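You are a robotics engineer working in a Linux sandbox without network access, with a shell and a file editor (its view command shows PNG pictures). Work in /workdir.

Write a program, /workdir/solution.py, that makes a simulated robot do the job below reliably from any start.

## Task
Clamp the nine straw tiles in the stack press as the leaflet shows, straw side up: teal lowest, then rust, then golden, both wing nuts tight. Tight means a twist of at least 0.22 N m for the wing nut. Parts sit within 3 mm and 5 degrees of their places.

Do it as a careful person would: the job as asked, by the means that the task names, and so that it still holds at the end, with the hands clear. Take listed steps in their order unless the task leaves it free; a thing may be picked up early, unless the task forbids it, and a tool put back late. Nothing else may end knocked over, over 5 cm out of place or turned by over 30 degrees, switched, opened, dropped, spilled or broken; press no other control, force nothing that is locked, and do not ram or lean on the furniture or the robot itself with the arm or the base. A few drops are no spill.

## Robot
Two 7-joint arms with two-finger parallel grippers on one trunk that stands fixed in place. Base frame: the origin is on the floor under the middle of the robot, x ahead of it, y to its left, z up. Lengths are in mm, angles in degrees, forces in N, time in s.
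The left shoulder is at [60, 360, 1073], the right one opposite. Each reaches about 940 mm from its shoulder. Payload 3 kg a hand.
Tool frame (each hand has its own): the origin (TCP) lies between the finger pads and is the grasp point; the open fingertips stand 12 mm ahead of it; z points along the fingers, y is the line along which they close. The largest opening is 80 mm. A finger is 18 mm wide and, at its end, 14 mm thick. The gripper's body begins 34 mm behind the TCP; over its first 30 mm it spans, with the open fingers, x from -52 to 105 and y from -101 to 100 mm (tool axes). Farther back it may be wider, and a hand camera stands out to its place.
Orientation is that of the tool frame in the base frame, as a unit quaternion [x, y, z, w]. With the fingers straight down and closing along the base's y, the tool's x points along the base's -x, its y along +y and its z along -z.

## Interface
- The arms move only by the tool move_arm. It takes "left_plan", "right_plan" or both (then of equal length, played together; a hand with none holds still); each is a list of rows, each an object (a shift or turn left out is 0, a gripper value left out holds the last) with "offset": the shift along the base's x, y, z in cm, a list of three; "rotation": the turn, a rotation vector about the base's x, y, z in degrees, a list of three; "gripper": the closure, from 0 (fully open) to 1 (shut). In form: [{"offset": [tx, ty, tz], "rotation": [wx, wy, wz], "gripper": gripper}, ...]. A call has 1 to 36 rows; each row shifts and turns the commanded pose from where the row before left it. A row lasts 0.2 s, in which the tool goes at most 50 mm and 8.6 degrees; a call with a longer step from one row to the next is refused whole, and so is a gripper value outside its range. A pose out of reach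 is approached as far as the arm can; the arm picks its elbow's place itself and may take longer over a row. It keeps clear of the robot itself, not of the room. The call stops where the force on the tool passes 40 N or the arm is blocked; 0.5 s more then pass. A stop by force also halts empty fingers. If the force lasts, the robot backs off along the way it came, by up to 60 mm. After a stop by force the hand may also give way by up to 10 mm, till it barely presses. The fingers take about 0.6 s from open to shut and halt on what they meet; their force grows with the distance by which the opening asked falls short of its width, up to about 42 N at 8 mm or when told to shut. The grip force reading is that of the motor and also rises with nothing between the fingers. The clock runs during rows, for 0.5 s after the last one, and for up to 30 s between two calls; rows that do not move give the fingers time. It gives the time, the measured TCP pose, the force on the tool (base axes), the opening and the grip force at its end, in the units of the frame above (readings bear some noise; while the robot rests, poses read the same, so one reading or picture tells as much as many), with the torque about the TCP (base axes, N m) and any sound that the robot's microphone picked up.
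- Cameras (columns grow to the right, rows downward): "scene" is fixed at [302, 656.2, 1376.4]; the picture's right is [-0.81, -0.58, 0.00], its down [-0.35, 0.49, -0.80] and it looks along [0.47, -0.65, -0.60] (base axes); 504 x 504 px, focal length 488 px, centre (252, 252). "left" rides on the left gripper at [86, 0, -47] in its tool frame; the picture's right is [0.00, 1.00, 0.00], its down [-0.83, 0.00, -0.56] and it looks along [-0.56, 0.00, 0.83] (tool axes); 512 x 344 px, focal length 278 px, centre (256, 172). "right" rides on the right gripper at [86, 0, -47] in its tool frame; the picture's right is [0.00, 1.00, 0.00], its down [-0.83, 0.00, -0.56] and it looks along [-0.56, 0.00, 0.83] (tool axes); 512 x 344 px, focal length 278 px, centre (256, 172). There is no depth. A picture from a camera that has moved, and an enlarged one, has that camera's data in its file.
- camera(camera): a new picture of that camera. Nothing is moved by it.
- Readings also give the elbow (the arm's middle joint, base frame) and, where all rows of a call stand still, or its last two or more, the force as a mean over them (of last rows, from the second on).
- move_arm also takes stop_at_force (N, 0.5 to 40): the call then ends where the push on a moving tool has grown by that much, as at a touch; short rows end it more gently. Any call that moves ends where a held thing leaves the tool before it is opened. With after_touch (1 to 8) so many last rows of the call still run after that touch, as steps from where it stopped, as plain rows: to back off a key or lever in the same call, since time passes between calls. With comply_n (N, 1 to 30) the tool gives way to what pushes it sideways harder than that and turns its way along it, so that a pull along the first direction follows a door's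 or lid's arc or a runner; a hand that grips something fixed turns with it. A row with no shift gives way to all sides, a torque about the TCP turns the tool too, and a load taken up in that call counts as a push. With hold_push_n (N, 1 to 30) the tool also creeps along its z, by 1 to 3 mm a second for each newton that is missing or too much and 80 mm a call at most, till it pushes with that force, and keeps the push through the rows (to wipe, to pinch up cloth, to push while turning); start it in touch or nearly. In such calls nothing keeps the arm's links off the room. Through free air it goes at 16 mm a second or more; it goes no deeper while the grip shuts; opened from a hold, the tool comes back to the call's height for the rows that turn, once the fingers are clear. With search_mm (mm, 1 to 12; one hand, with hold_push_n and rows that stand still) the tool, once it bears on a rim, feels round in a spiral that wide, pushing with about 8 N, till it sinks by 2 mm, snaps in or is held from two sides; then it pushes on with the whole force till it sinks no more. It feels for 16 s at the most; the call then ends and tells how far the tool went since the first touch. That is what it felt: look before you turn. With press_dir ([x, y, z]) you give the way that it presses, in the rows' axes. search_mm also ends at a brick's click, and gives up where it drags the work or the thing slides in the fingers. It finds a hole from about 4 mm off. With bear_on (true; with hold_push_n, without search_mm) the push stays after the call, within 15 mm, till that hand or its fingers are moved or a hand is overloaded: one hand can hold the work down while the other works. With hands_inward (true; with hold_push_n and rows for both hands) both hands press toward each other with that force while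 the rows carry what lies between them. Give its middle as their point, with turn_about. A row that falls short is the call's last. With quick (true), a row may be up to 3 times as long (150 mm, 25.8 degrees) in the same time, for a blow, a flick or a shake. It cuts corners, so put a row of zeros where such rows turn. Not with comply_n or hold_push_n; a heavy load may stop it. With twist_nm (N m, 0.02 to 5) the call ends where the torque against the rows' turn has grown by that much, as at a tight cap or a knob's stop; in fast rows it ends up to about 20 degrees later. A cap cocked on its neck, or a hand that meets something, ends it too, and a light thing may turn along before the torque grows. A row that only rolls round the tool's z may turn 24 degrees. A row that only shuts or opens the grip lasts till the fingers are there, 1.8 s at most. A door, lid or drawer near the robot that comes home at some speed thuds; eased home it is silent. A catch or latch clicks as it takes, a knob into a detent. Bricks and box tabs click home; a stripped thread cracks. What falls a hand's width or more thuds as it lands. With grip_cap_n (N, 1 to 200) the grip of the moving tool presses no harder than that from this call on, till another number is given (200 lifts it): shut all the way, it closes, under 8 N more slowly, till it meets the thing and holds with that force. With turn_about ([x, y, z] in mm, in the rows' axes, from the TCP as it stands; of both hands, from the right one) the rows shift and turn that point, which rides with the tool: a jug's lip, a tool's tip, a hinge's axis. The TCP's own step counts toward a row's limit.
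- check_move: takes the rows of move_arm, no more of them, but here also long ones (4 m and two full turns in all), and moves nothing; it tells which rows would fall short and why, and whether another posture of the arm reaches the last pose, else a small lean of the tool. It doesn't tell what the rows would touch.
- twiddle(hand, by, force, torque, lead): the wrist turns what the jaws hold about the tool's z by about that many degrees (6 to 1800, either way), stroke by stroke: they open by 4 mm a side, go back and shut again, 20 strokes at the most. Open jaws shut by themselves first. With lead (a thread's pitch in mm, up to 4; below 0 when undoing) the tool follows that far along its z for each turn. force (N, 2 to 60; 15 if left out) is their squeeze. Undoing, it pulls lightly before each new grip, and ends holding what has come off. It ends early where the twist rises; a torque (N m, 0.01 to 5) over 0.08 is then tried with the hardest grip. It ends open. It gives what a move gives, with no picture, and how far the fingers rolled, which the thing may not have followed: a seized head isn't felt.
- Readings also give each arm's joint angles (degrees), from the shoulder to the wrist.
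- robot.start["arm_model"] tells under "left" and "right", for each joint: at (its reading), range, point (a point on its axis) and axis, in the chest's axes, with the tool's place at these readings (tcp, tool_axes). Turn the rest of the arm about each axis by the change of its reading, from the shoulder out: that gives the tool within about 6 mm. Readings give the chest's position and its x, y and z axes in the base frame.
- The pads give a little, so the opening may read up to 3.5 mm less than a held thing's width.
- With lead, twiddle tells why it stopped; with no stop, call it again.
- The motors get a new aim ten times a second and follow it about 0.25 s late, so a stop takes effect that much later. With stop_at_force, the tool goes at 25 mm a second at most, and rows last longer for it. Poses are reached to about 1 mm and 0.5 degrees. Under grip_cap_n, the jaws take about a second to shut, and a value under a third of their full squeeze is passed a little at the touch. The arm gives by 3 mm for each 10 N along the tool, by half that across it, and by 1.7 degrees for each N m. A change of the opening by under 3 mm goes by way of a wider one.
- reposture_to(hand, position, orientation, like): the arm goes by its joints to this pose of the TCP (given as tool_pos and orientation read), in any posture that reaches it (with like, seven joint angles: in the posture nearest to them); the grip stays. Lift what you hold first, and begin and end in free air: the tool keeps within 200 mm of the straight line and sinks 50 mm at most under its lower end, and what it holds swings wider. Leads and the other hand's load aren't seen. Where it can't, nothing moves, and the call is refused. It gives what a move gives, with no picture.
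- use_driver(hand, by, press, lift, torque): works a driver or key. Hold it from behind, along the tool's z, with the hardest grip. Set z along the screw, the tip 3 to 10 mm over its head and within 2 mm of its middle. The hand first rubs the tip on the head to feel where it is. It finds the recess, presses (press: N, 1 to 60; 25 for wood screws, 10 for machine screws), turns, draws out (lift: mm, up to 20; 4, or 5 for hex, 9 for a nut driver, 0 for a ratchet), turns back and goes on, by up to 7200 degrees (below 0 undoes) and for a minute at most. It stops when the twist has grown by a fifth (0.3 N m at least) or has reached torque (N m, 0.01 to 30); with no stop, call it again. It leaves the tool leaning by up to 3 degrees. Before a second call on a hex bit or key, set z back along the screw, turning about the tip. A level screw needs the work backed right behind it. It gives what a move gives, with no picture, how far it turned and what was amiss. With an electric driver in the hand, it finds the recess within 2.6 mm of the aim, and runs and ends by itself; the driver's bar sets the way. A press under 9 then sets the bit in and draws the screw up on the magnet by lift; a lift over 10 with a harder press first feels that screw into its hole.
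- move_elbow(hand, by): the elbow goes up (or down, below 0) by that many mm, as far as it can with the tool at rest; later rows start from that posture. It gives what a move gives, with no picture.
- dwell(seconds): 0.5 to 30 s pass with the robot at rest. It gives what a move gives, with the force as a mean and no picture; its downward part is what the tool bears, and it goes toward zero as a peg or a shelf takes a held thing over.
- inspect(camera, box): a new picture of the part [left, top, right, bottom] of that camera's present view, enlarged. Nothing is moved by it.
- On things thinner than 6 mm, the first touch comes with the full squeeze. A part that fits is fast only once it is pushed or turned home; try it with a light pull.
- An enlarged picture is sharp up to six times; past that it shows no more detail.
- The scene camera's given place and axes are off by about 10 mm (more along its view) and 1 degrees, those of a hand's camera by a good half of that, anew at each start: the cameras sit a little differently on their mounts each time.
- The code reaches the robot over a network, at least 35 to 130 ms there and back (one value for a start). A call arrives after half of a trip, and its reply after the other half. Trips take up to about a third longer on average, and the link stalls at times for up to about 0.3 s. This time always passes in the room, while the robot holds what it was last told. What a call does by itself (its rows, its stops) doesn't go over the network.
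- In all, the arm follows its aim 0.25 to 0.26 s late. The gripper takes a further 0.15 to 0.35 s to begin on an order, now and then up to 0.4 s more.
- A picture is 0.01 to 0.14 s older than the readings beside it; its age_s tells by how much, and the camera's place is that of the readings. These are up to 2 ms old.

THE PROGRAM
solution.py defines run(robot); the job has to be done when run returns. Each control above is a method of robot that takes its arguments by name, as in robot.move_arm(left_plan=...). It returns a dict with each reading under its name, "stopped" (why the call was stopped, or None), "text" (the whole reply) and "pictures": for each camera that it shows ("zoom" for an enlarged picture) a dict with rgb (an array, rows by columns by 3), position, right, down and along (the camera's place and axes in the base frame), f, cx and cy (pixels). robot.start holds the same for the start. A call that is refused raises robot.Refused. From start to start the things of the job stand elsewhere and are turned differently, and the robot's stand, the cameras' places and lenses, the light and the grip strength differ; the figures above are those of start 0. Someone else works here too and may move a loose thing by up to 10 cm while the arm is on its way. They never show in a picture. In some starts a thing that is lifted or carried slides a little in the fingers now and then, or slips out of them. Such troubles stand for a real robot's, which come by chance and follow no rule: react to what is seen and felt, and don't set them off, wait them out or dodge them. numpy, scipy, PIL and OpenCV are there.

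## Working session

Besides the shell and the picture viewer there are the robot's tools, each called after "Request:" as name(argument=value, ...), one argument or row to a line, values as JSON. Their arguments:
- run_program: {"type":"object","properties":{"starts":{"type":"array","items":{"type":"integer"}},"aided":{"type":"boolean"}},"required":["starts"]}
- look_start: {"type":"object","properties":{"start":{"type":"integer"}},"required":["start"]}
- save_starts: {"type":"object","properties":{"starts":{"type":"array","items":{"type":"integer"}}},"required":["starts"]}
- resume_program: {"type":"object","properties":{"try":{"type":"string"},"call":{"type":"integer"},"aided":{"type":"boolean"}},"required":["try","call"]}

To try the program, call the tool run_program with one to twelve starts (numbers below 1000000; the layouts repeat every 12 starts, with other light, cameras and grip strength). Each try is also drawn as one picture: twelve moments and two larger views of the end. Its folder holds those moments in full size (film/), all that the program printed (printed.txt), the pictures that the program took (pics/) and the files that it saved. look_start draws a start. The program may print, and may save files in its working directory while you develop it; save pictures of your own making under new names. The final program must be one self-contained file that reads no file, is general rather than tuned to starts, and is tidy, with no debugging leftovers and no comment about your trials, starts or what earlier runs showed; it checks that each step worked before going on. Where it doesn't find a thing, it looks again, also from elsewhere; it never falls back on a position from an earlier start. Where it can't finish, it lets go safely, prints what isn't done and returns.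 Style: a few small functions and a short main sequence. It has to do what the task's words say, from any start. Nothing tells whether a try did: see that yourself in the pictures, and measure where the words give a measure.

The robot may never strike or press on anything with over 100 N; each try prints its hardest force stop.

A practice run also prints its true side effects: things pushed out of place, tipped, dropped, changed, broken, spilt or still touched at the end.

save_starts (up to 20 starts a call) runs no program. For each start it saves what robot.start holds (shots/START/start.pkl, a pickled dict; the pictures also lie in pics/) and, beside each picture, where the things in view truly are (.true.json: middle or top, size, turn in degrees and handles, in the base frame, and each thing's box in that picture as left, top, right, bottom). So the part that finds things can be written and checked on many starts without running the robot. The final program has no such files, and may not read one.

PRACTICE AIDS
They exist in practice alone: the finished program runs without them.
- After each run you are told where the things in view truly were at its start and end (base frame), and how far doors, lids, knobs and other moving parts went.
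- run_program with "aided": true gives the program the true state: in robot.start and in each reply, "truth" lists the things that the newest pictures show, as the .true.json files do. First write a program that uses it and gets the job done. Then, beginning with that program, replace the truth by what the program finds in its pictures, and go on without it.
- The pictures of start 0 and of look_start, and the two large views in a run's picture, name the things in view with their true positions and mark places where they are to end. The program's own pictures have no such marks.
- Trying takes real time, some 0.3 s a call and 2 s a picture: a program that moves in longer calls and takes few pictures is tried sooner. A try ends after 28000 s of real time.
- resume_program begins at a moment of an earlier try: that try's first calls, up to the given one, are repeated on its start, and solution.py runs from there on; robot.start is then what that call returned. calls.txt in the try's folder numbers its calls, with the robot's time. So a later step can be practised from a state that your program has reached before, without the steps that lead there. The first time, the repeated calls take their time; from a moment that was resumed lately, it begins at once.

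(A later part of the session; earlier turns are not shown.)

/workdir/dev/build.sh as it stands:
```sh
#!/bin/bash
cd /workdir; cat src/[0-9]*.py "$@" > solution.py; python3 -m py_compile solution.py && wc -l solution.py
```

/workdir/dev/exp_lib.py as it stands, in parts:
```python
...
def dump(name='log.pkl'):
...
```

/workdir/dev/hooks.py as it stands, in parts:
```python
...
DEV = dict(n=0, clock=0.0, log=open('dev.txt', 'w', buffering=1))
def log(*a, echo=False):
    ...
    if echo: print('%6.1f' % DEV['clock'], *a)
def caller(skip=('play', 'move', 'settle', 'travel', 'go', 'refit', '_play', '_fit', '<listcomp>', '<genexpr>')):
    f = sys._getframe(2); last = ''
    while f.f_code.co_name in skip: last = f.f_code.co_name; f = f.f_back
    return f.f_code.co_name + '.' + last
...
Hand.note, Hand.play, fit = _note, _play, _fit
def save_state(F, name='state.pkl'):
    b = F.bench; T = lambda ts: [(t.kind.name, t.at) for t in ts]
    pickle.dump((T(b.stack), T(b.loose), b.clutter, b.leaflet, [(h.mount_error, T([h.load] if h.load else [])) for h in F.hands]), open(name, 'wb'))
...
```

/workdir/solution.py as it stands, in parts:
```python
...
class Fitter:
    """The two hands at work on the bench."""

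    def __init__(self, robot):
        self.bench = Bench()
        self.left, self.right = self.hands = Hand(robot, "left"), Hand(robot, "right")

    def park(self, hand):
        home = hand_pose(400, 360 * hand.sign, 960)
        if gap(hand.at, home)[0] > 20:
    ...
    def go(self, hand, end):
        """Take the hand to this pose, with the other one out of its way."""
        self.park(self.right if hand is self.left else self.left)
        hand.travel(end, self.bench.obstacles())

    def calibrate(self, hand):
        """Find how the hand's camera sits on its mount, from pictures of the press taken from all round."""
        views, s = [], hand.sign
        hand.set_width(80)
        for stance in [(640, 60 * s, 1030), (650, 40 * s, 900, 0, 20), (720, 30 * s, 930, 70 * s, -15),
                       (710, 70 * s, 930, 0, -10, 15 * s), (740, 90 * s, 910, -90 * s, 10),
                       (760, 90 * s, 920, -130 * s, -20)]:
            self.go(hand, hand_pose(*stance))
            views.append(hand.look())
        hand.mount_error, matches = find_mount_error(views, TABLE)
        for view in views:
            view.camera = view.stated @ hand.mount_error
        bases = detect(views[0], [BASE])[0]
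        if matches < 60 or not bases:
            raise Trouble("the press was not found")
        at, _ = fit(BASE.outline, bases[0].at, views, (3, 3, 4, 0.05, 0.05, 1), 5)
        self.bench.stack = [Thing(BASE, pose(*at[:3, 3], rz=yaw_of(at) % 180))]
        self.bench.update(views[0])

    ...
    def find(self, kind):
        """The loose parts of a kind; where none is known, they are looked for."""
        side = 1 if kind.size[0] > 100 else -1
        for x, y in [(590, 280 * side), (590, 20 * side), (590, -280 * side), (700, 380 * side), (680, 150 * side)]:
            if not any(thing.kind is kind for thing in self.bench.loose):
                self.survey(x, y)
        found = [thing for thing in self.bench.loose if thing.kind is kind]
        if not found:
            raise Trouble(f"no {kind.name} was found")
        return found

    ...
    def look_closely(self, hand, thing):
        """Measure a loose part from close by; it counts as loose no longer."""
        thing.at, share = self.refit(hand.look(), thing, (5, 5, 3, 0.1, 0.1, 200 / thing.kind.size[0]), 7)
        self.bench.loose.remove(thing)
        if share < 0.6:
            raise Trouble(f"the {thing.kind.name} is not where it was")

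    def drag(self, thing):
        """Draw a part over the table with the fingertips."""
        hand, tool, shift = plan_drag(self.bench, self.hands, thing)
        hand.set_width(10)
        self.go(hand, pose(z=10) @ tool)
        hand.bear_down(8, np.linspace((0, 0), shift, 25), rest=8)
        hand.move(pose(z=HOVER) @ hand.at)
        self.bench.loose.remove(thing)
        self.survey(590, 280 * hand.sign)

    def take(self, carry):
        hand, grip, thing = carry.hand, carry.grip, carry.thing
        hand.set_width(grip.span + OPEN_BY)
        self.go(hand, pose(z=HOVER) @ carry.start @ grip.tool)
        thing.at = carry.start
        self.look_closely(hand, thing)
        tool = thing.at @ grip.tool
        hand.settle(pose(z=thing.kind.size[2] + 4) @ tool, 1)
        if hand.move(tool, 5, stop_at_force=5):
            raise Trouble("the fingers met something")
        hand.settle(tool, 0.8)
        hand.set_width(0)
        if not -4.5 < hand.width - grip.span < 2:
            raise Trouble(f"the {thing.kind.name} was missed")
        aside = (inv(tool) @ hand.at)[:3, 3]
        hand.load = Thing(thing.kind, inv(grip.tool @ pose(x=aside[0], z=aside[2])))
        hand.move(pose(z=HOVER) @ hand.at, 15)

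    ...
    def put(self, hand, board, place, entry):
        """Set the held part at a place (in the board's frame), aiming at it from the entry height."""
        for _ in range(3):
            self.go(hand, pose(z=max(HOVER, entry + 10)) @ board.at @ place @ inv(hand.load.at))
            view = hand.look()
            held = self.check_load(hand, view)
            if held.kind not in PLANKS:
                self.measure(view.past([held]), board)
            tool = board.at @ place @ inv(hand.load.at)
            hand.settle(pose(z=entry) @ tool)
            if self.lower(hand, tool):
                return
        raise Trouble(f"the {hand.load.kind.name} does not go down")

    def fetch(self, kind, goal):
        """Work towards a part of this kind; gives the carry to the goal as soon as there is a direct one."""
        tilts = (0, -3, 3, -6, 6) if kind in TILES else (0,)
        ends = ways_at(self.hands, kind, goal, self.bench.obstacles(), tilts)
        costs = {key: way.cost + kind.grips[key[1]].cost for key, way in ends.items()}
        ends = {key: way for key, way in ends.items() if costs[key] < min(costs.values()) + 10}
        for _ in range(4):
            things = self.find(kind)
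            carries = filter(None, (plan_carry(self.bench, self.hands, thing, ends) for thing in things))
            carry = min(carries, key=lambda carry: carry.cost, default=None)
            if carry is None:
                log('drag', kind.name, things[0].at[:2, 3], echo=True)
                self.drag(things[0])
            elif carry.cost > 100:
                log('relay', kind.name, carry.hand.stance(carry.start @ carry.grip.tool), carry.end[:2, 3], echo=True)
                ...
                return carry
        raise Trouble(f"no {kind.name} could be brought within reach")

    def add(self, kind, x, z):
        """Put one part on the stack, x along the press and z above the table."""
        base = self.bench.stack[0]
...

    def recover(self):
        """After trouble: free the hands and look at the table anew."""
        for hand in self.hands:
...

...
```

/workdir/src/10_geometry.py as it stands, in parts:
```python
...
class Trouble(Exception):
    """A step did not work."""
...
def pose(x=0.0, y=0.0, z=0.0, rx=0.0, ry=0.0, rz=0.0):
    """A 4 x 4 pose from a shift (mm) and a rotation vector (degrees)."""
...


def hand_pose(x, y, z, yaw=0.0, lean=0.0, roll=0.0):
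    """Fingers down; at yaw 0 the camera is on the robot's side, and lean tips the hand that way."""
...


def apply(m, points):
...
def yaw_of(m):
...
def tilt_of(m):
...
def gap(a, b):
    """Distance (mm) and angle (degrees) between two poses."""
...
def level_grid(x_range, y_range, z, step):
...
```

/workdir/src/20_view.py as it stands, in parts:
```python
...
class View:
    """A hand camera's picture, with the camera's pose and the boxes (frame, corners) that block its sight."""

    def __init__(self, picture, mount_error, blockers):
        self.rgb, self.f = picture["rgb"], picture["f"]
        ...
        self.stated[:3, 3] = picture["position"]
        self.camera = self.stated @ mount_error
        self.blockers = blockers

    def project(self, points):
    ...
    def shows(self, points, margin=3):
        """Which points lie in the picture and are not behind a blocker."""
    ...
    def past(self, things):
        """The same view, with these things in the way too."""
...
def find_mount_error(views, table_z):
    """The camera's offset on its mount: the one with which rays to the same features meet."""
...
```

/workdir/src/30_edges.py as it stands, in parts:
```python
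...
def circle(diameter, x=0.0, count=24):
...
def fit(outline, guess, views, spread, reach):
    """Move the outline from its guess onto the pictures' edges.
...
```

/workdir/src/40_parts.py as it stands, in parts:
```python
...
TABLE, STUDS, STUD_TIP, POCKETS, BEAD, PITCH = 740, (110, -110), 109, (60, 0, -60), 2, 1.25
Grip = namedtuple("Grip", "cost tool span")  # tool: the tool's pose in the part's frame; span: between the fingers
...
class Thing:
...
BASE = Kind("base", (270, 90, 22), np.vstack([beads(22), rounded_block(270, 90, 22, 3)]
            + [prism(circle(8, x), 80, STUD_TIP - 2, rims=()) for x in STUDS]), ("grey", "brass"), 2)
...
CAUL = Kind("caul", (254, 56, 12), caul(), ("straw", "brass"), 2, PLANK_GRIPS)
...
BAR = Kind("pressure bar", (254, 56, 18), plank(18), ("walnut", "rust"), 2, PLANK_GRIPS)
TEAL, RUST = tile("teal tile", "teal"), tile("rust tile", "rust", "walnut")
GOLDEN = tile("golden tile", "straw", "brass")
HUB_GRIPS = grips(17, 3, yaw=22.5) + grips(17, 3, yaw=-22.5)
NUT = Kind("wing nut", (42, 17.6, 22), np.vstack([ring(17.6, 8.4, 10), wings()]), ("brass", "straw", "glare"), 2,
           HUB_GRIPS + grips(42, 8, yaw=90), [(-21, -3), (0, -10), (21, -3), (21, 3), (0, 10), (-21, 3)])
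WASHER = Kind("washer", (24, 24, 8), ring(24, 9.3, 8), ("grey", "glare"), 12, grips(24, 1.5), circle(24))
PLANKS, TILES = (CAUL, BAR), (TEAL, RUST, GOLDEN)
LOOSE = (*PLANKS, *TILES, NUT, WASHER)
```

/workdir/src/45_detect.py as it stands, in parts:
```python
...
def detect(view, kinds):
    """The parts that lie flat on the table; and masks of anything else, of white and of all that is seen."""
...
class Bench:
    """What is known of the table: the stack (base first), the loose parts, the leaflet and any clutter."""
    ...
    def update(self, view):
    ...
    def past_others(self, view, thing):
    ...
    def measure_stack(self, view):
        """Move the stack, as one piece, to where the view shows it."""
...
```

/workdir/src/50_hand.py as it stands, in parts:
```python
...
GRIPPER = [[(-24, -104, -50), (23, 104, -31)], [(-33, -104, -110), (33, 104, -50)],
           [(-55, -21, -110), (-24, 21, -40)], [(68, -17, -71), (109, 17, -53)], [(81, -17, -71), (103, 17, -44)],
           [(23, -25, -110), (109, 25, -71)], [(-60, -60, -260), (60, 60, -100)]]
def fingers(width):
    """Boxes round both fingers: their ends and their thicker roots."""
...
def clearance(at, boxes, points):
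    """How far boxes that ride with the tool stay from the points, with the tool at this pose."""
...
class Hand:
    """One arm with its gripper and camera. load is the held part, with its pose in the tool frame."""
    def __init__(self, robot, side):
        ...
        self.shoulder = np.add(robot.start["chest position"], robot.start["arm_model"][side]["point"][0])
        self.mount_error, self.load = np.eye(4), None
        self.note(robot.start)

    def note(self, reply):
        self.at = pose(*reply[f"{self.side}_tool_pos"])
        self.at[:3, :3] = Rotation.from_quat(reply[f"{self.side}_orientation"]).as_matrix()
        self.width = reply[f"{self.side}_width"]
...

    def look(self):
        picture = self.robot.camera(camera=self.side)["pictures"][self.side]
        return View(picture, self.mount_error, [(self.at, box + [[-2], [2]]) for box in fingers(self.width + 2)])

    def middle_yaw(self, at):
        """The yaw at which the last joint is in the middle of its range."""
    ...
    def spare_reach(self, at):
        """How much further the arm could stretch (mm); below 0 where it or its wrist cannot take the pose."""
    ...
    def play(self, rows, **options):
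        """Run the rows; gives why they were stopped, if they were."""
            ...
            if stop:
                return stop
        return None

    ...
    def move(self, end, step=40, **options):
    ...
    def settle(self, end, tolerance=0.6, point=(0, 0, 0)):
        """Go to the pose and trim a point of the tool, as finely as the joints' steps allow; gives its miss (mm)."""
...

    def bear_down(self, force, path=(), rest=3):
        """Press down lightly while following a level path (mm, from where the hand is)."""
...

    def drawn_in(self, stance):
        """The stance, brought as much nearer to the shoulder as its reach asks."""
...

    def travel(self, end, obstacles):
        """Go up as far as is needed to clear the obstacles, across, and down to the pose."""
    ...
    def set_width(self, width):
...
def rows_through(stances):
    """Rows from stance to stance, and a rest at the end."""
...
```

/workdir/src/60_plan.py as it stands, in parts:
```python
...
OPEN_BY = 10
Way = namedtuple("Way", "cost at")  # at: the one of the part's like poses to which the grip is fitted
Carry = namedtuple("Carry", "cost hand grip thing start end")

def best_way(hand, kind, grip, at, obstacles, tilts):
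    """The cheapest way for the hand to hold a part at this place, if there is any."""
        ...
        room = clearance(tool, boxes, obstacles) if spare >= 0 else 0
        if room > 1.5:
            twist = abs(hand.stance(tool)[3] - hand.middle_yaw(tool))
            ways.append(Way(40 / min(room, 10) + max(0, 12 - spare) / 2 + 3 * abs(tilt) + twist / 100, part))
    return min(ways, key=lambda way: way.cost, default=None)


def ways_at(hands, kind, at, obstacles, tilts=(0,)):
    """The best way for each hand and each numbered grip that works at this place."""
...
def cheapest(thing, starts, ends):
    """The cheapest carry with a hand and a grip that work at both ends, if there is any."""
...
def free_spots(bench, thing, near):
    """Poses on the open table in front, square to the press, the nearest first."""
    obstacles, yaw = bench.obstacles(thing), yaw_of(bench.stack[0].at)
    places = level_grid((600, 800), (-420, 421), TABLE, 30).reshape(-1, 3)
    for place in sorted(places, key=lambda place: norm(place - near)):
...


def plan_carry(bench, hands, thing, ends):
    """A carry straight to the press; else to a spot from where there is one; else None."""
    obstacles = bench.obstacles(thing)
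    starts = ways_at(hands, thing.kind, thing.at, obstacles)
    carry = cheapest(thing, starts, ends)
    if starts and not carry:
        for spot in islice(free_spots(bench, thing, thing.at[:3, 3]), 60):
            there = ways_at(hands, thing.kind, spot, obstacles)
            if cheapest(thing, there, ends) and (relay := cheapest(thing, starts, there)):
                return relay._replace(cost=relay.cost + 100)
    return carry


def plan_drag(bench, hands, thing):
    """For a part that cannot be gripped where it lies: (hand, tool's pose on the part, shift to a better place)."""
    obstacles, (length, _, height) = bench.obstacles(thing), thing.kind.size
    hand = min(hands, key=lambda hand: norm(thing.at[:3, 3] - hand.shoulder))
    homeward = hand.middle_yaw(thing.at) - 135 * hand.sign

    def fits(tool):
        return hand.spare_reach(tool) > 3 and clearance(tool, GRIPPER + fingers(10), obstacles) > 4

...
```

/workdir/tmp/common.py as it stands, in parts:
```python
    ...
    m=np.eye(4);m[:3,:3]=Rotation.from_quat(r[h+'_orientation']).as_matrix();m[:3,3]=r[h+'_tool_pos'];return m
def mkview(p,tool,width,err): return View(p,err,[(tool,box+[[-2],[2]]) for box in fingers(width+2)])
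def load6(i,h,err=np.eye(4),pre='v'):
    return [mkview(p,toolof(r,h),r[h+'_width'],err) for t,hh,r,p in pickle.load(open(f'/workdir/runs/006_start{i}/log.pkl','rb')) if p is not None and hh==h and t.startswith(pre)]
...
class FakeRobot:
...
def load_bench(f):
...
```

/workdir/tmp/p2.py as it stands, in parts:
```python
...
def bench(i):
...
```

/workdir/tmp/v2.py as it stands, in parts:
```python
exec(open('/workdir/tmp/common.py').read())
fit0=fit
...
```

```bash
cd /workdir && cp -r src tmp/src_ctx2 && python3 - <<'E'
p='src/50_hand.py';s=open(p).read()
s=s.replace('''        self.mount_error, self.load = np.eye(4), None
''','''        self.mount_error, self.height_error, self.load = np.eye(4), np.eye(4), None
''')
s=s.replace('''        self.at = pose(*reply[f"{self.side}_tool_pos"])
''','''        self.at = self.height_error @ pose(*reply[f"{self.side}_tool_pos"])
''')
s=s.replace('''        return View(picture, self.mount_error, [(self.at, box + [[-2], [2]]) for box in fingers(self.width + 2)])
''','''        view = View(picture, [(self.at, box + [[-2], [2]]) for box in fingers(self.width + 2)])
        view.camera = self.height_error @ view.stated @ self.mount_error
        return view
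''')
old=s[s.index('    def bear_down'):s.index('    def drawn_in')]
new='''    def rise(self, height):
        return self.move(pose(z=height) @ self.at, 15)

    def bear_down(self, force, path=(), rest=3, **options):
        """Press down lightly while following a level path (mm, from where the hand is)."""
        steps = np.diff([(0, 0), *path], axis=0) / 10
        rows = [{}] * rest + [{"offset": [x, y, 0]} for x, y in steps.tolist()] + [{}] * 2
        return self.play(rows, hold_push_n=force, press_dir=[0, 0, -1], **options)

    def feel_in(self):
        """Feel round till the held part sits in its pocket or on its stud; tells whether it does."""
        return "sank" in (self.bear_down(4, search_mm=4) or "")

    def wriggle_down(self):
        """Sink by a centimetre in small circles and swings, then give way to what pushes from the side."""
        force, moment, count = self.force, self.moment, np.arange(34)
        swell = np.minimum(1, np.minimum(count, count[::-1]) / 3)
        path = np.zeros((len(count), 6))
        path[:, :4] = np.c_[1.5 * swell * np.cos(count * np.pi / 4), 1.5 * swell * np.sin(count * np.pi / 4),
                            -count / 3, 0.7 * swell * np.sin(count * np.pi / 3)]
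        if not self.play(rows_through(self.stance(self.at) + path), stop_at_force=15):
            x, y, _ = np.clip(0.04 * (self.force - force), -0.2, 0.2).tolist()
            turn = float(np.clip(2.5 * (self.moment - moment)[2], -1, 1))
            self.play([{"offset": [x, y, 0], "rotation": [0, 0, turn]}, {}, {}])

    def roll(self, angle, step, **options):
        """Turn about the upright by this many degrees, in rows of about step degrees."""
        count = int(np.ceil(abs(angle) / step))
        return self.play([{"rotation": [0, 0, angle / count]}] * count + [{}] * 2, **options)

'''
s=s.replace(old,new)
open(p,'w').write(s)

p='src/20_view.py';s=open(p).read()
s=s.replace('def __init__(self, picture, mount_error, blockers):','def __init__(self, picture, blockers):')
s=s.replace('''        self.camera = self.stated @ mount_error
        self.blockers = blockers''','''        self.camera, self.blockers = self.stated, blockers''')
open(p,'w').write(s)

p='src/60_plan.py';s=open(p).read()
s=s.replace('''        if room > 1.5:
            twist = abs(hand.stance(tool)[3] - hand.middle_yaw(tool))
            ways.append(Way(40 / min(room, 10) + max(0, 12 - spare) / 2 + 3 * abs(tilt) + twist / 100, part))
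''','''        if room > 1.5:
            twist = abs(hand.stance(tool)[3] - hand.middle_yaw(tool))
            wallward = max(0, -apply(tool, [0, 0, -207])[1] - 420)
            cost = 40 / min(room, 10) + max(0, 12 - spare) / 2 + 3 * abs(tilt) + twist / 100 + wallward / 4
            ways.append(Way(cost, part))
''')
s=s.replace('''Carry = namedtuple("Carry", "cost hand grip thing start end")''','''Carry = namedtuple("Carry", "cost hand grip thing start end final", defaults=[True])''')
old=s[s.index('def plan_carry'):s.index('def plan_drag')]
new='''def plan_carry(bench, hands, thing, ends):
    """A carry straight to the press or, if that is better, to a spot from where there is one; else None."""
    obstacles = bench.obstacles(thing)
    starts = ways_at(hands, thing.kind, thing.at, obstacles)
    direct = cheapest(thing, starts, ends)
    limit = direct.cost - 25 if direct else np.inf
    if not starts or limit < min(way.cost for way in ends.values()) + 8:
        return direct
    relays = []
    for spot in islice(free_spots(bench, thing, thing.at[:3, 3]), 80):
        there = ways_at(hands, thing.kind, spot, obstacles)
        first, second = cheapest(thing, starts, there), cheapest(thing, there, ends)
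        if first and second and second.cost < limit:
            relays.append(first._replace(cost=first.cost + second.cost + 100, final=False))
        if len(relays) == 5:
            break
    return min(relays, key=lambda carry: carry.cost, default=direct)


'''
s=s.replace(old,new)
s=s.replace("level_grid((600, 800), (-420, 421), TABLE, 30)","level_grid((600, 800), (-360, 391), TABLE, 30)")
open(p,'w').write(s)
E
cat > src/70_actions.py <<'E'


# ---------------------------------------------------------------- handling the parts

HOVER = 45
STIR = np.array([*circle(2.4, count=8), *circle(3.6, count=8), (0, 0)])
TILTS = {NUT: (0,), BAR: (0, -2, 2, -3, 3), CAUL: (0, -2, 2, -4, 4)}


class Fitter:
    """The two hands at work on the bench."""

    def __init__(self, robot):
        self.bench = Bench()
        self.left, self.right = self.hands = Hand(robot, "left"), Hand(robot, "right")

    @property
    def base(self):
        return self.bench.stack[0].at

    def park(self, hand):
        home = hand_pose(400, 360 * hand.sign, 960)
        if gap(hand.at, home)[0] > 20:
            hand.travel(home, self.bench.obstacles())

    def go(self, hand, end):
        """Take the hand to this pose, with the other one out of its way."""
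        self.park(self.right if hand is self.left else self.left)
        hand.travel(end, self.bench.obstacles())

    def calibrate(self, hand):
        """Find how the hand's camera sits on its mount, from pictures of the press taken from all round."""
        views, s = [], hand.sign
        hand.set_width(80)
        for stance in [(640, 60 * s, 1030), (650, 40 * s, 900, 0, 20), (720, 30 * s, 930, 70 * s, -15),
                       (710, 70 * s, 930, 0, -10, 15 * s), (740, 90 * s, 910, -90 * s, 10),
                       (760, 90 * s, 920, -130 * s, -20)]:
            self.go(hand, hand_pose(*stance))
            views.append(hand.look())
        hand.mount_error, matches = find_mount_error(views, TABLE)
        for view in views:
            view.camera = view.stated @ hand.mount_error
        bases = detect(views[0], [BASE])[0]
        if matches < 60 or not bases:
            raise Trouble("the press was not found")
        at, _ = fit(BASE.outline, bases[0].at, views, (3, 3, 4, 0.05, 0.05, 1), 5)
        hand.height_error = pose(z=TABLE - at[2, 3])
        self.bench.stack = [Thing(BASE, pose(*at[:2, 3], TABLE, rz=yaw_of(at) % 180))]
        self.bench.update(views[0])

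    def survey(self, x, y):
        hand = self.left if y > 0 else self.right
        hand.set_width(80)
        self.go(hand, hand_pose(x, y, 1080))
        self.bench.update(hand.look())

    def find(self, kind):
        """The loose parts of a kind; where none is known, they are looked for."""
        side = 1 if kind in PLANKS else -1
        for x, y in [(590, 280 * side), (590, 20 * side), (590, -280 * side), (700, 380 * side), (680, 150 * side)]:
            if not any(thing.kind is kind for thing in self.bench.loose):
                self.survey(x, y)
        found = [thing for thing in self.bench.loose if thing.kind is kind]
        if not found:
            raise Trouble(f"no {kind.name} was found")
        return found

    def look_closely(self, hand, thing):
        """Measure a loose part from close by; it counts as loose no longer."""
        view, spread = self.bench.past_others(hand.look(), thing), (5, 5, 0.7, 0.1, 0.1, 200 / thing.kind.size[0])
        thing.at, share = fit(thing.kind.outline, thing.at, [view], spread, 7)
        self.bench.loose.remove(thing)
        if share < 0.6:
            raise Trouble(f"the {thing.kind.name} is not where it was")

    def drag(self, thing):
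        """Draw a part over the table with the fingertips."""
        hand, tool, shift = plan_drag(self.bench, self.hands, thing)
        hand.set_width(10)
        self.go(hand, pose(z=10) @ tool)
        hand.bear_down(8, np.linspace((0, 0), shift, 25), rest=8)
        hand.rise(HOVER)
        self.bench.loose.remove(thing)
        self.survey(590, np.clip(thing.at[1, 3], -280, 280))

    def take(self, carry):
        hand, grip, thing = carry.hand, carry.grip, carry.thing
        hand.set_width(grip.span + OPEN_BY)
        self.go(hand, pose(z=HOVER) @ carry.start @ grip.tool)
        thing.at = carry.start
        self.look_closely(hand, thing)
        tool = thing.at @ grip.tool
        hand.settle(pose(z=thing.kind.size[2] + 4) @ tool, 1)
        if hand.move(tool, 5, stop_at_force=5):
            raise Trouble("the fingers met something")
        hand.settle(tool, 0.8)
        hand.set_width(0)
        if not -4.5 < hand.width - grip.span < 2:
            raise Trouble(f"the {thing.kind.name} was missed")
        aside = (inv(tool) @ hand.at)[:3, 3]
        hand.load = Thing(thing.kind, inv(grip.tool @ pose(x=aside[0], z=aside[2])))
        hand.rise(HOVER)

    def check_load(self, hand, view):
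        """See that the part has not slid in the fingers (a plank may droop); gives it as a thing in the room."""
        kind, expected = hand.load.kind, hand.at @ hand.load.at
        spread = (6, 0.5, 6, 0.3, 6 if kind in PLANKS else 1, 0.5)
        at, share = fit(kind.outline, expected, [view.past(self.bench.stack)], spread, 8)
        points = kind.outline[view.shows(apply(expected, kind.outline[:, 0])), 0]
        slide = np.median(norm(view.project(apply(at, points)) - view.project(apply(expected, points)), axis=1))
        if hand.width < 10 or share < 0.5 or (slide > 7 and kind not in PLANKS):
            raise Trouble(f"the {kind.name} has slipped")
        if kind in PLANKS:
            hand.load.at = inv(hand.at) @ at
        return Thing(kind, hand.at @ hand.load.at)

    def release(self, hand):
        hand.set_width(hand.width + OPEN_BY)
        thing, hand.load = Thing(hand.load.kind, hand.at @ hand.load.at), None
        hand.rise(HOVER)
        return thing

    def set_down(self, hand, at):
        self.go(hand, pose(z=12) @ at @ inv(hand.load.at))
        hand.bear_down(2, rest=8)
        thing = self.release(hand)
        self.bench.loose.append(Thing(thing.kind, pose(*thing.at[:2, 3], TABLE, rz=yaw_of(thing.at))))

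    def fetch(self, kind, ends):
        """Bring a part of this kind to where it can be carried to the press from; gives that carry."""
        if not ends:
            raise Trouble(f"the place for the {kind.name} cannot be reached")
        for _ in range(4):
            things = self.find(kind)
            carries = filter(None, (plan_carry(self.bench, self.hands, thing, ends) for thing in things))
            carry = min(carries, key=lambda carry: carry.cost, default=None)
            if carry is None:
                self.drag(things[0])
            elif carry.final:
                return carry
            else:
                self.take(carry)
                self.set_down(carry.hand, carry.end)
        raise Trouble(f"no {kind.name} could be brought within reach")

    def aim(self, hand, place):
        """Hold the part just over its pocket or stud; gives the tool's pose with the part at its place."""
        kind = hand.load.kind
        entry = BEAD + 3 if kind in TILES else STUD_TIP + 4 - place[2, 3]
        self.go(hand, pose(z=max(HOVER, entry + 10)) @ self.base @ place @ inv(hand.load.at))
        view = hand.look()
        held = self.check_load(hand, view)
        if kind not in PLANKS:
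            self.bench.measure_stack(view.past([held]))
        tool = self.base @ place @ inv(hand.load.at)
        if hand.spare_reach(tool) < -3 or clearance(tool, GRIPPER, self.bench.obstacles()) == 0:
            raise Trouble(f"the {kind.name} sits badly in the fingers")
        hand.settle(pose(z=entry) @ tool, point=hand.load.at[:3, 3])
        return tool

    def lower(self, hand, tool):
        """Bring the held part down into its place; tells whether it got there."""
        def short():
            return (hand.at @ hand.load.at - tool @ hand.load.at)[2, 3]

        if hand.load.kind in PLANKS:
            for _ in range(4):
                if short() > 2.5:
                    hand.wriggle_down()
                    hand.move(pose(z=-short() - 2) @ hand.at, 3, stop_at_force=8)
        elif not hand.feel_in():
            return False
        if hand.load.kind in TILES:
            hand.bear_down(4, STIR)
        return short() < 2.5

    def put(self, hand, place):
        for _ in range(3):
            if self.lower(hand, self.aim(hand, place)):
                return
        raise Trouble(f"the {hand.load.kind.name} does not go down")

    def check_placed(self, hand, thing):
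        """See that the part lies at its place; if not, it counts as loose again."""
        view = hand.look()
        self.bench.stack.append(thing)
        self.bench.measure_stack(view)
        at, share = fit(thing.kind.outline, thing.at, [self.bench.past_others(view, thing)], (4, 4, 0.3, 1, 1, 5), 7)
        distance, angle = gap(thing.at, at)
        if share < 0.5 or distance > 3.5 or (angle > 4 and thing.kind is not WASHER):
            self.bench.stack.remove(thing)
            self.bench.loose.append(Thing(thing.kind, pose(*at[:3, 3], rz=yaw_of(at))))
            raise Trouble(f"the {thing.kind.name} does not lie right")

    def add(self, kind, x, z):
        """Put one part on the stack, x along the press and z above the table."""
        goal, tilts = self.base @ pose(x, 0, z), TILTS.get(kind, (0, -3, 3, -6, 6))
        carry = self.fetch(kind, ways_at(self.hands, kind, goal, self.bench.obstacles(), tilts))
        hand, place = carry.hand, inv(self.base) @ carry.end
        if kind in PLANKS:
            self.go(hand, pose(z=STUD_TIP + 14 - z) @ carry.end @ carry.grip.tool)
            self.bench.measure_stack(hand.look())
        self.take(carry)
        self.put(hand, place)
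        self.release(hand)
        self.check_placed(hand, Thing(kind, self.base @ pose(x, 0, z)))

    def recover(self):
        """After trouble: free the hands and look at the table anew."""
        for hand in self.hands:
            if hand.at[0, 3] > 500:
                if hand.load and hand.width > 10:
                    self.set_down(hand, safe_spot(self.bench, hand))
                hand.load = None
                hand.set_width(max(hand.width, 30) + OPEN_BY)
                hand.rise(HOVER)
                self.survey(590, np.clip(hand.at[1, 3], -280, 280))
E
cat >> src/60_plan.py <<'E'


def safe_spot(bench, hand):
    """A pose on the open table, near by, at which the hand can put down what it holds."""
    kind, obstacles = hand.load.kind, bench.obstacles()
    grip = Grip(0, inv(hand.load.at), hand.width)
    for spot in free_spots(bench, hand.load, hand.at[:3, 3]):
        way = best_way(hand, kind, grip, spot, obstacles, (0,))
        if way and way.cost < 8:
            return way.at
    raise Trouble(f"there is no room for the {kind.name}")
E
cat > src/80_nuts.py <<'E'


# ---------------------------------------------------------------- the wing nuts

SNUG, TIGHT = 0.1, 0.32


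class Screwing:
    """The work on one stud's nut, in half turns. tool is the pose at which the next stroke begins."""

    def __init__(self, fitter, x):
        self.fitter, self.x, self.tool, self.nut = fitter, x, None, None
        self.hand = min(fitter.hands, key=lambda hand: norm(apply(fitter.base, [x, 0, 0]) - hand.shoulder))

    def start(self):
        """Set a nut on the stud and turn it on till it holds against a light pull."""
        fitter, hand = self.fitter, self.hand
        tip = pose(*apply(fitter.base, [self.x, 0, STUD_TIP]))
        tool = tip @ hand_pose(0, 0, 15, hand.middle_yaw(tip) + 90)
        ends = {(hand, number): Way(0, tool @ inv(grip.tool)) for number, grip in enumerate(HUB_GRIPS)}
        carry = fitter.fetch(NUT, ends)
        place = inv(fitter.base) @ carry.end
        fitter.take(carry)
        for _ in range(3):
            fitter.put(hand, place)
            self.tool = hand.at
            hand.roll(-180, 12, hold_push_n=4)
            if hand.move(pose(z=4) @ hand.at, 0.5, stop_at_force=3) and hand.width > 10:
                self.nut, hand.load = Thing(NUT, hand.at @ hand.load.at), None
                fitter.bench.stack.append(self.nut)
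                return
        raise Trouble("the wing nut does not catch the thread")
E
cat > src/90_main.py <<'E'


# ---------------------------------------------------------------- the job

def layers():
    """The parts in the leaflet's order, each with its place: along the press and above the table."""
    z = BASE.size[2]
    for kind in (TEAL, CAUL, RUST, CAUL, GOLDEN, BAR, WASHER):
        for x in POCKETS if kind in TILES else STUDS if kind is WASHER else (0,):
            yield kind, x, z
        z += kind.size[2]


def persist(fitter, step, *arguments):
    """Do a step; after trouble, put things in order and try it again."""
    for attempt in range(8):
        try:
            if attempt:
                fitter.recover()
            return step(*arguments)
        except Trouble as trouble:
            last = trouble
    raise last
E
python3 - <<'E'
p='/workdir/dev/hooks.py';s=open(p).read()
s=s[:s.index('def save_state')]
s=s.replace("skip=('play', 'move', 'settle', 'travel', 'go', 'refit', '_play', '_fit', '<listcomp>', '<genexpr>')","skip=('play', 'move', 'settle', 'travel', 'go', 'rise', 'roll', 'bear_down', '_play', '_fit', 'wrapped', '<listcomp>', '<genexpr>')")
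s=s.replace("    return stop\n","    if self.side == 'right': DEV['elbow'] = min(DEV.get('elbow', 0), self.reply['right_elbow'][1])\n    return stop\n")
s+='''def _trouble(self, *a):
    Exception.__init__(self, *a); log('TROUBLE', str(a[0])[:150], echo=True)
Trouble.__init__ = _trouble
def wrap(cls, name, before=None, after=None):
    f = getattr(cls, name)
    def wrapped(self, *a, **k):
        if before: before(self, *a)
        r = f(self, *a, **k)
        if after: after(self, r, *a)
        return r
    setattr(cls, name, wrapped)
wrap(Fitter, 'drag', lambda F, t: log('drag', t.kind.name, t.at[:2, 3]))
wrap(Fitter, 'take', lambda F, c: log('carry' if c.final else 'relay', c.thing.kind.name, c.hand.side, round(c.cost), c.hand.stance(c.start @ c.grip.tool), c.hand.stance(c.end @ c.grip.tool)))
wrap(Fitter, 'lower', None, lambda F, r, h, tool: log('short', h.load.kind.name, round((h.at @ h.load.at - tool @ h.load.at)[2, 3], 1), r, echo=not r))
def _step(F, k, x, z):
    save_state(F, 'state_%d_%d.pkl' % (z, x)); log('STEP', z, x)
wrap(Fitter, 'add', _step)
def save_state(F, name='state.pkl'):
    b = F.bench; T = lambda ts: [(t.kind.name, t.at) for t in ts]
    pickle.dump((T(b.stack), T(b.loose), b.clutter, b.leaflet, [(h.mount_error, T([h.load] if h.load else []), h.height_error) for h in F.hands]), open(name, 'wb'))
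def load_state(F, name):
    K = {k.name: k for k in (BASE,) + LOOSE}; T = lambda ts: [Thing(K[n], a) for n, a in ts]; b = F.bench
    s, l, b.clutter, b.leaflet, hs = pickle.load(open(name, 'rb')); b.stack, b.loose = T(s), T(l)
    for h, (e, ld, he) in zip(F.hands, hs): h.mount_error = e; h.load = (T(ld) or [None])[0]; h.height_error = he
'''
open(p,'w').write(s)
p='/workdir/tmp/common.py';s=open(p).read()
s=s.replace("def mkview(p,tool,width,err): return View(p,err,[(tool,box+[[-2],[2]]) for box in fingers(width+2)])","def mkview(p,tool,width,err):\n    v=View(p,[(tool,box+[[-2],[2]]) for box in fingers(width+2)]);v.camera=v.stated@err;return v")
open(p,'w').write(s)
E
cat > dev/x.py <<'E'

def run(robot):
    n = int(os.getcwd().split('start')[-1])
    F = Fitter(robot); b = F.bench
    try:
        for h in F.hands:
            F.calibrate(h); F.survey(590, 280 * h.sign)
        for layer in layers(): persist(F, F.add, *layer)
        save_state(F)
        for x in STUDS:
            S = Screwing(F, x); persist(F, S.start); h = S.hand; tool = S.tool
            for k in range(18):
                tool = pose(z=-PITCH / 2) @ tool
                h.set_width(56); h.roll(180, 22.5); h.settle(tool, 0.8); h.set_width(0); m0 = h.moment[2]
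                stop = h.roll(-180, 6, twist_nm=0.08)
                if stop: break
            log('snug after', k + 1, 'strokes +', round(yaw_of(inv(h.at) @ tool)), 'level %.1f' % (h.at[2, 3] - 755), 'Mz', h.moment[2], 'w', h.width, stop[:140] if stop else None, echo=True)
            h.look(); curve = []; y0 = h.stance(h.at)[3]
            top = 1.0 if n == 0 and x < 0 else 0.4
            for i in range(60):
                if h.stance(h.at)[3] < h.middle_yaw(h.at) - 145:
                    t = h.at; h.set_width(56); h.roll(180, 22.5); h.settle(pose(*t[:3, 3]) @ pose(rz=180) @ pose(*-t[:3, 3]) @ t, .8); h.set_width(0); y0 += 180
                h.play([{'rotation': [0, 0, -3]}, {}, {}]); curve.append((round(y0 - h.stance(h.at)[3]), h.moment[2].item()))
                if abs(h.moment[2]) > top: break
            log('curve', ' '.join('%d:%.2f' % c for c in curve[::1 + len(curve) // 14] + curve[-1:]), 'w', h.width, h.force, echo=True)
            h.set_width(56); h.look(); h.rise(45)
        F.park(h)
    except Trouble as t:
        log('GAVE UP', echo=True)
    log('elbow', DEV['elbow'], echo=True)
E
dev/build.sh dev/hooks.py dev/x.py
cat > tmp/p3.py <<'E'
exec(open('/workdir/tmp/common.py').read())
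for s in map(int,sys.argv[1:]):
    b=load_bench(f'runs/011_start{s}/state_22_60.pkl');r=FakeRobot(s);F=Fitter(r);F.bench=b;out=[];T0=time.time()
    def take(c): b.loose.remove(c.thing);out.append(f'[relay {c.hand.side[0]} {c.cost:.0f}]');F.k=c.thing.kind
    def set_down(h,at): b.loose.append(Thing(F.k,at))
    def drag(t): h,tool,sh=plan_drag(b,F.hands,t);t.at=pose(*.9*sh)@t.at;out.append('[drag]')
    F.take,F.set_down,F.drag=take,set_down,drag
    try:
        for kind,x,z in layers():
            goal=F.base@pose(x,0,z);c=F.fetch(kind,ways_at(F.hands,kind,goal,b.obstacles(),TILTS.get(kind,(0,-3,3,-6,6))))
            b.loose.remove(c.thing);b.stack.append(Thing(kind,goal));out.append(f'{kind.name[:2]}{c.hand.side[0].upper()}{c.cost:.0f}'+(f'/t{tilt_of(c.end):.0f}' if tilt_of(c.end)>1 else ''))
        for x in STUDS:
            S=Screwing(F,x);hand=S.hand;tip=pose(*apply(F.base,[x,0,STUD_TIP]));tool=tip@hand_pose(0,0,15,hand.middle_yaw(tip)+90)
            c=F.fetch(NUT,{(hand,n):Way(0,tool@inv(g.tool)) for n,g in enumerate(HUB_GRIPS)});b.loose.remove(c.thing)
            cl=min(clearance(tip@hand_pose(0,0,8,a),GRIPPER,b.obstacles()) for a in range(0,360,20))
            out.append(f'nut{hand.side[0].upper()}{c.cost:.0f} spare{hand.spare_reach(tool):.0f} clear{cl:.0f}')
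    except Trouble as t: out.append(str(t))
    print(s,' '.join(out),f'{time.time()-T0:.0f}s',flush=True)
E
(python3 tmp/p3.py 0 1 2 3 4 5 > tmp/a.txt 2>&1 & python3 tmp/p3.py 6 7 8 9 10 11 > tmp/b.txt 2>&1; wait); cat tmp/a.txt tmp/b.txt
```

```text
1121 solution.py
0 teR16 teR26/t3 teR22 caR9 ruR14 ruR20 ruR19 caL9 goR13 goR11 goR10 prL9 waL8 waR9 nutL4 spare36 clear1000 [drag] [relay r 115] nutR4 spare50 clear1000 68s
1 teL14 teR24/t3 teR38/t6 caL10 ruR16 ruR21 ruR10 caL9 goR14 goR12 goR12 [drag] prL16 waL8 waR9 nutL4 spare59 clear102 nutR10 spare34 clear57 63s
2 teR13 teR18 [relay r 130] teR13 caL10 ruR12 ruR16 ruR9 caL9 goR12 goR12 goR11 prL10 waL8 waR9 nutL4 spare30 clear113 nutR10 spare68 clear1000 68s
3 teR13 teR17 teR21 caL20/t2 ruR12 ruR14 ruR21 caL17 goR12 goR9 goR10 [drag] prL27/t2 waL9 waR8 nutL4 spare10 clear1000 [relay r 114] nutR4 spare73 clear1000 59s
4 teR21 teR24/t3 teR26/t3 caL11 ruR20 ruR22/t3 ruR17 caL9 goR19 goR18 the golden tile lies where it cannot be gripped 80s
5 teR15 teR27/t3 [relay r 132] teR13 caL14 ruR14 ruR20 ruR13 caL14 goR13 goR11 goR10 prL11 waL8 waR8 nutL4 spare19 clear1000 [relay l 114] nutR4 spare58 clear110 104s
6 teR13 teR12 teR14 caL9 ruR13 ruR11 ruR14 caL8 goR12 goR11 goR16 [drag] prL9 waL14 waR15 nutL4 spare58 clear1000 nutR7 spare33 clear97 62s
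7 teR12 teR12 [drag] teR19 caL10 ruR12 ruR10 ruR9 caL9 goL9 goR9 goR9 [drag] prL14 waL8 waR15 nutL4 spare50 clear1000 [relay l 114] nutR4 spare78 clear1000 81s
8 teR12 teR16 [drag] [relay r 131] teR13 caL20/t2 ruR13 ruR18 ruR32/t3 caL17 goR12 goR9 goR9 prL15 waL9 waR9 nutL4 spare10 clear64 nutR4 spare74 clear112 70s
9 teR14 teR23 [relay r 128] teR13 caL22 ruR14 ruR18 ruR8 caL10 goR13 goR11 [relay r 126] goR8 prL14 waL8 waR9 nutL5 spare24 clear1000 [relay l 113] nutR4 spare62 clear1000 84s
10 teL15 teR31/t3 [relay r 131] teR15 caL10 ruR17 ruR25/t3 ruR9 caL9 goL9 goR13 goR12 prL9 waL9 waR9 nutL4 spare60 clear1000 [relay r 113] nutR4 spare39 clear1000 91s
11 teR17 teR25/t3 teR37/t6 caL10 ruR15 ruR20 [drag] [relay r 125] ruR9 caL9 goR14 goR12 goR10 prL9 waL9 [drag] waR9 nutL4 spare67 clear1000 nutR4 spare33 clear72 142s
```

```bash
cd /workdir && ls src dev tmp && wc -l src/* && cat dev/build.sh
```

```text
dev:
build.sh
draw.py
e1.py
e2.py
e3.py
e4.py
e5.py
e6.py
e7.py
exp_lib.py
hooks.py
x.py

src:
10_geometry.py
20_view.py
30_edges.py
40_parts.py
45_detect.py
50_hand.py
60_plan.py
70_actions.py
80_nuts.py
90_main.py

tmp:
B.pkl
E.pkl
a.txt
all_left.png
all_right.png
all_scene.png
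b.txt
ba.py
c1.py
c2.py
c3.py
c4.py
c5.py
c6.py
common.py
d.npy
f1.py
fk.py
mont.py
o1.py
p1.py
p2.py
p3.py
r1.py
r2.py
s.png
sheet.py
src_ctx2
t.py
v1.py
v2.py
w1.py
   71 src/10_geometry.py
   71 src/20_view.py
  113 src/30_edges.py
   90 src/40_parts.py
  150 src/45_detect.py
  154 src/50_hand.py
  113 src/60_plan.py
  217 src/70_actions.py
   32 src/80_nuts.py
   23 src/90_main.py
 1034 total
#!/bin/bash
cd /workdir; cat src/[0-9]*.py "$@" > solution.py; python3 -m py_compile solution.py && wc -l solution.py
```

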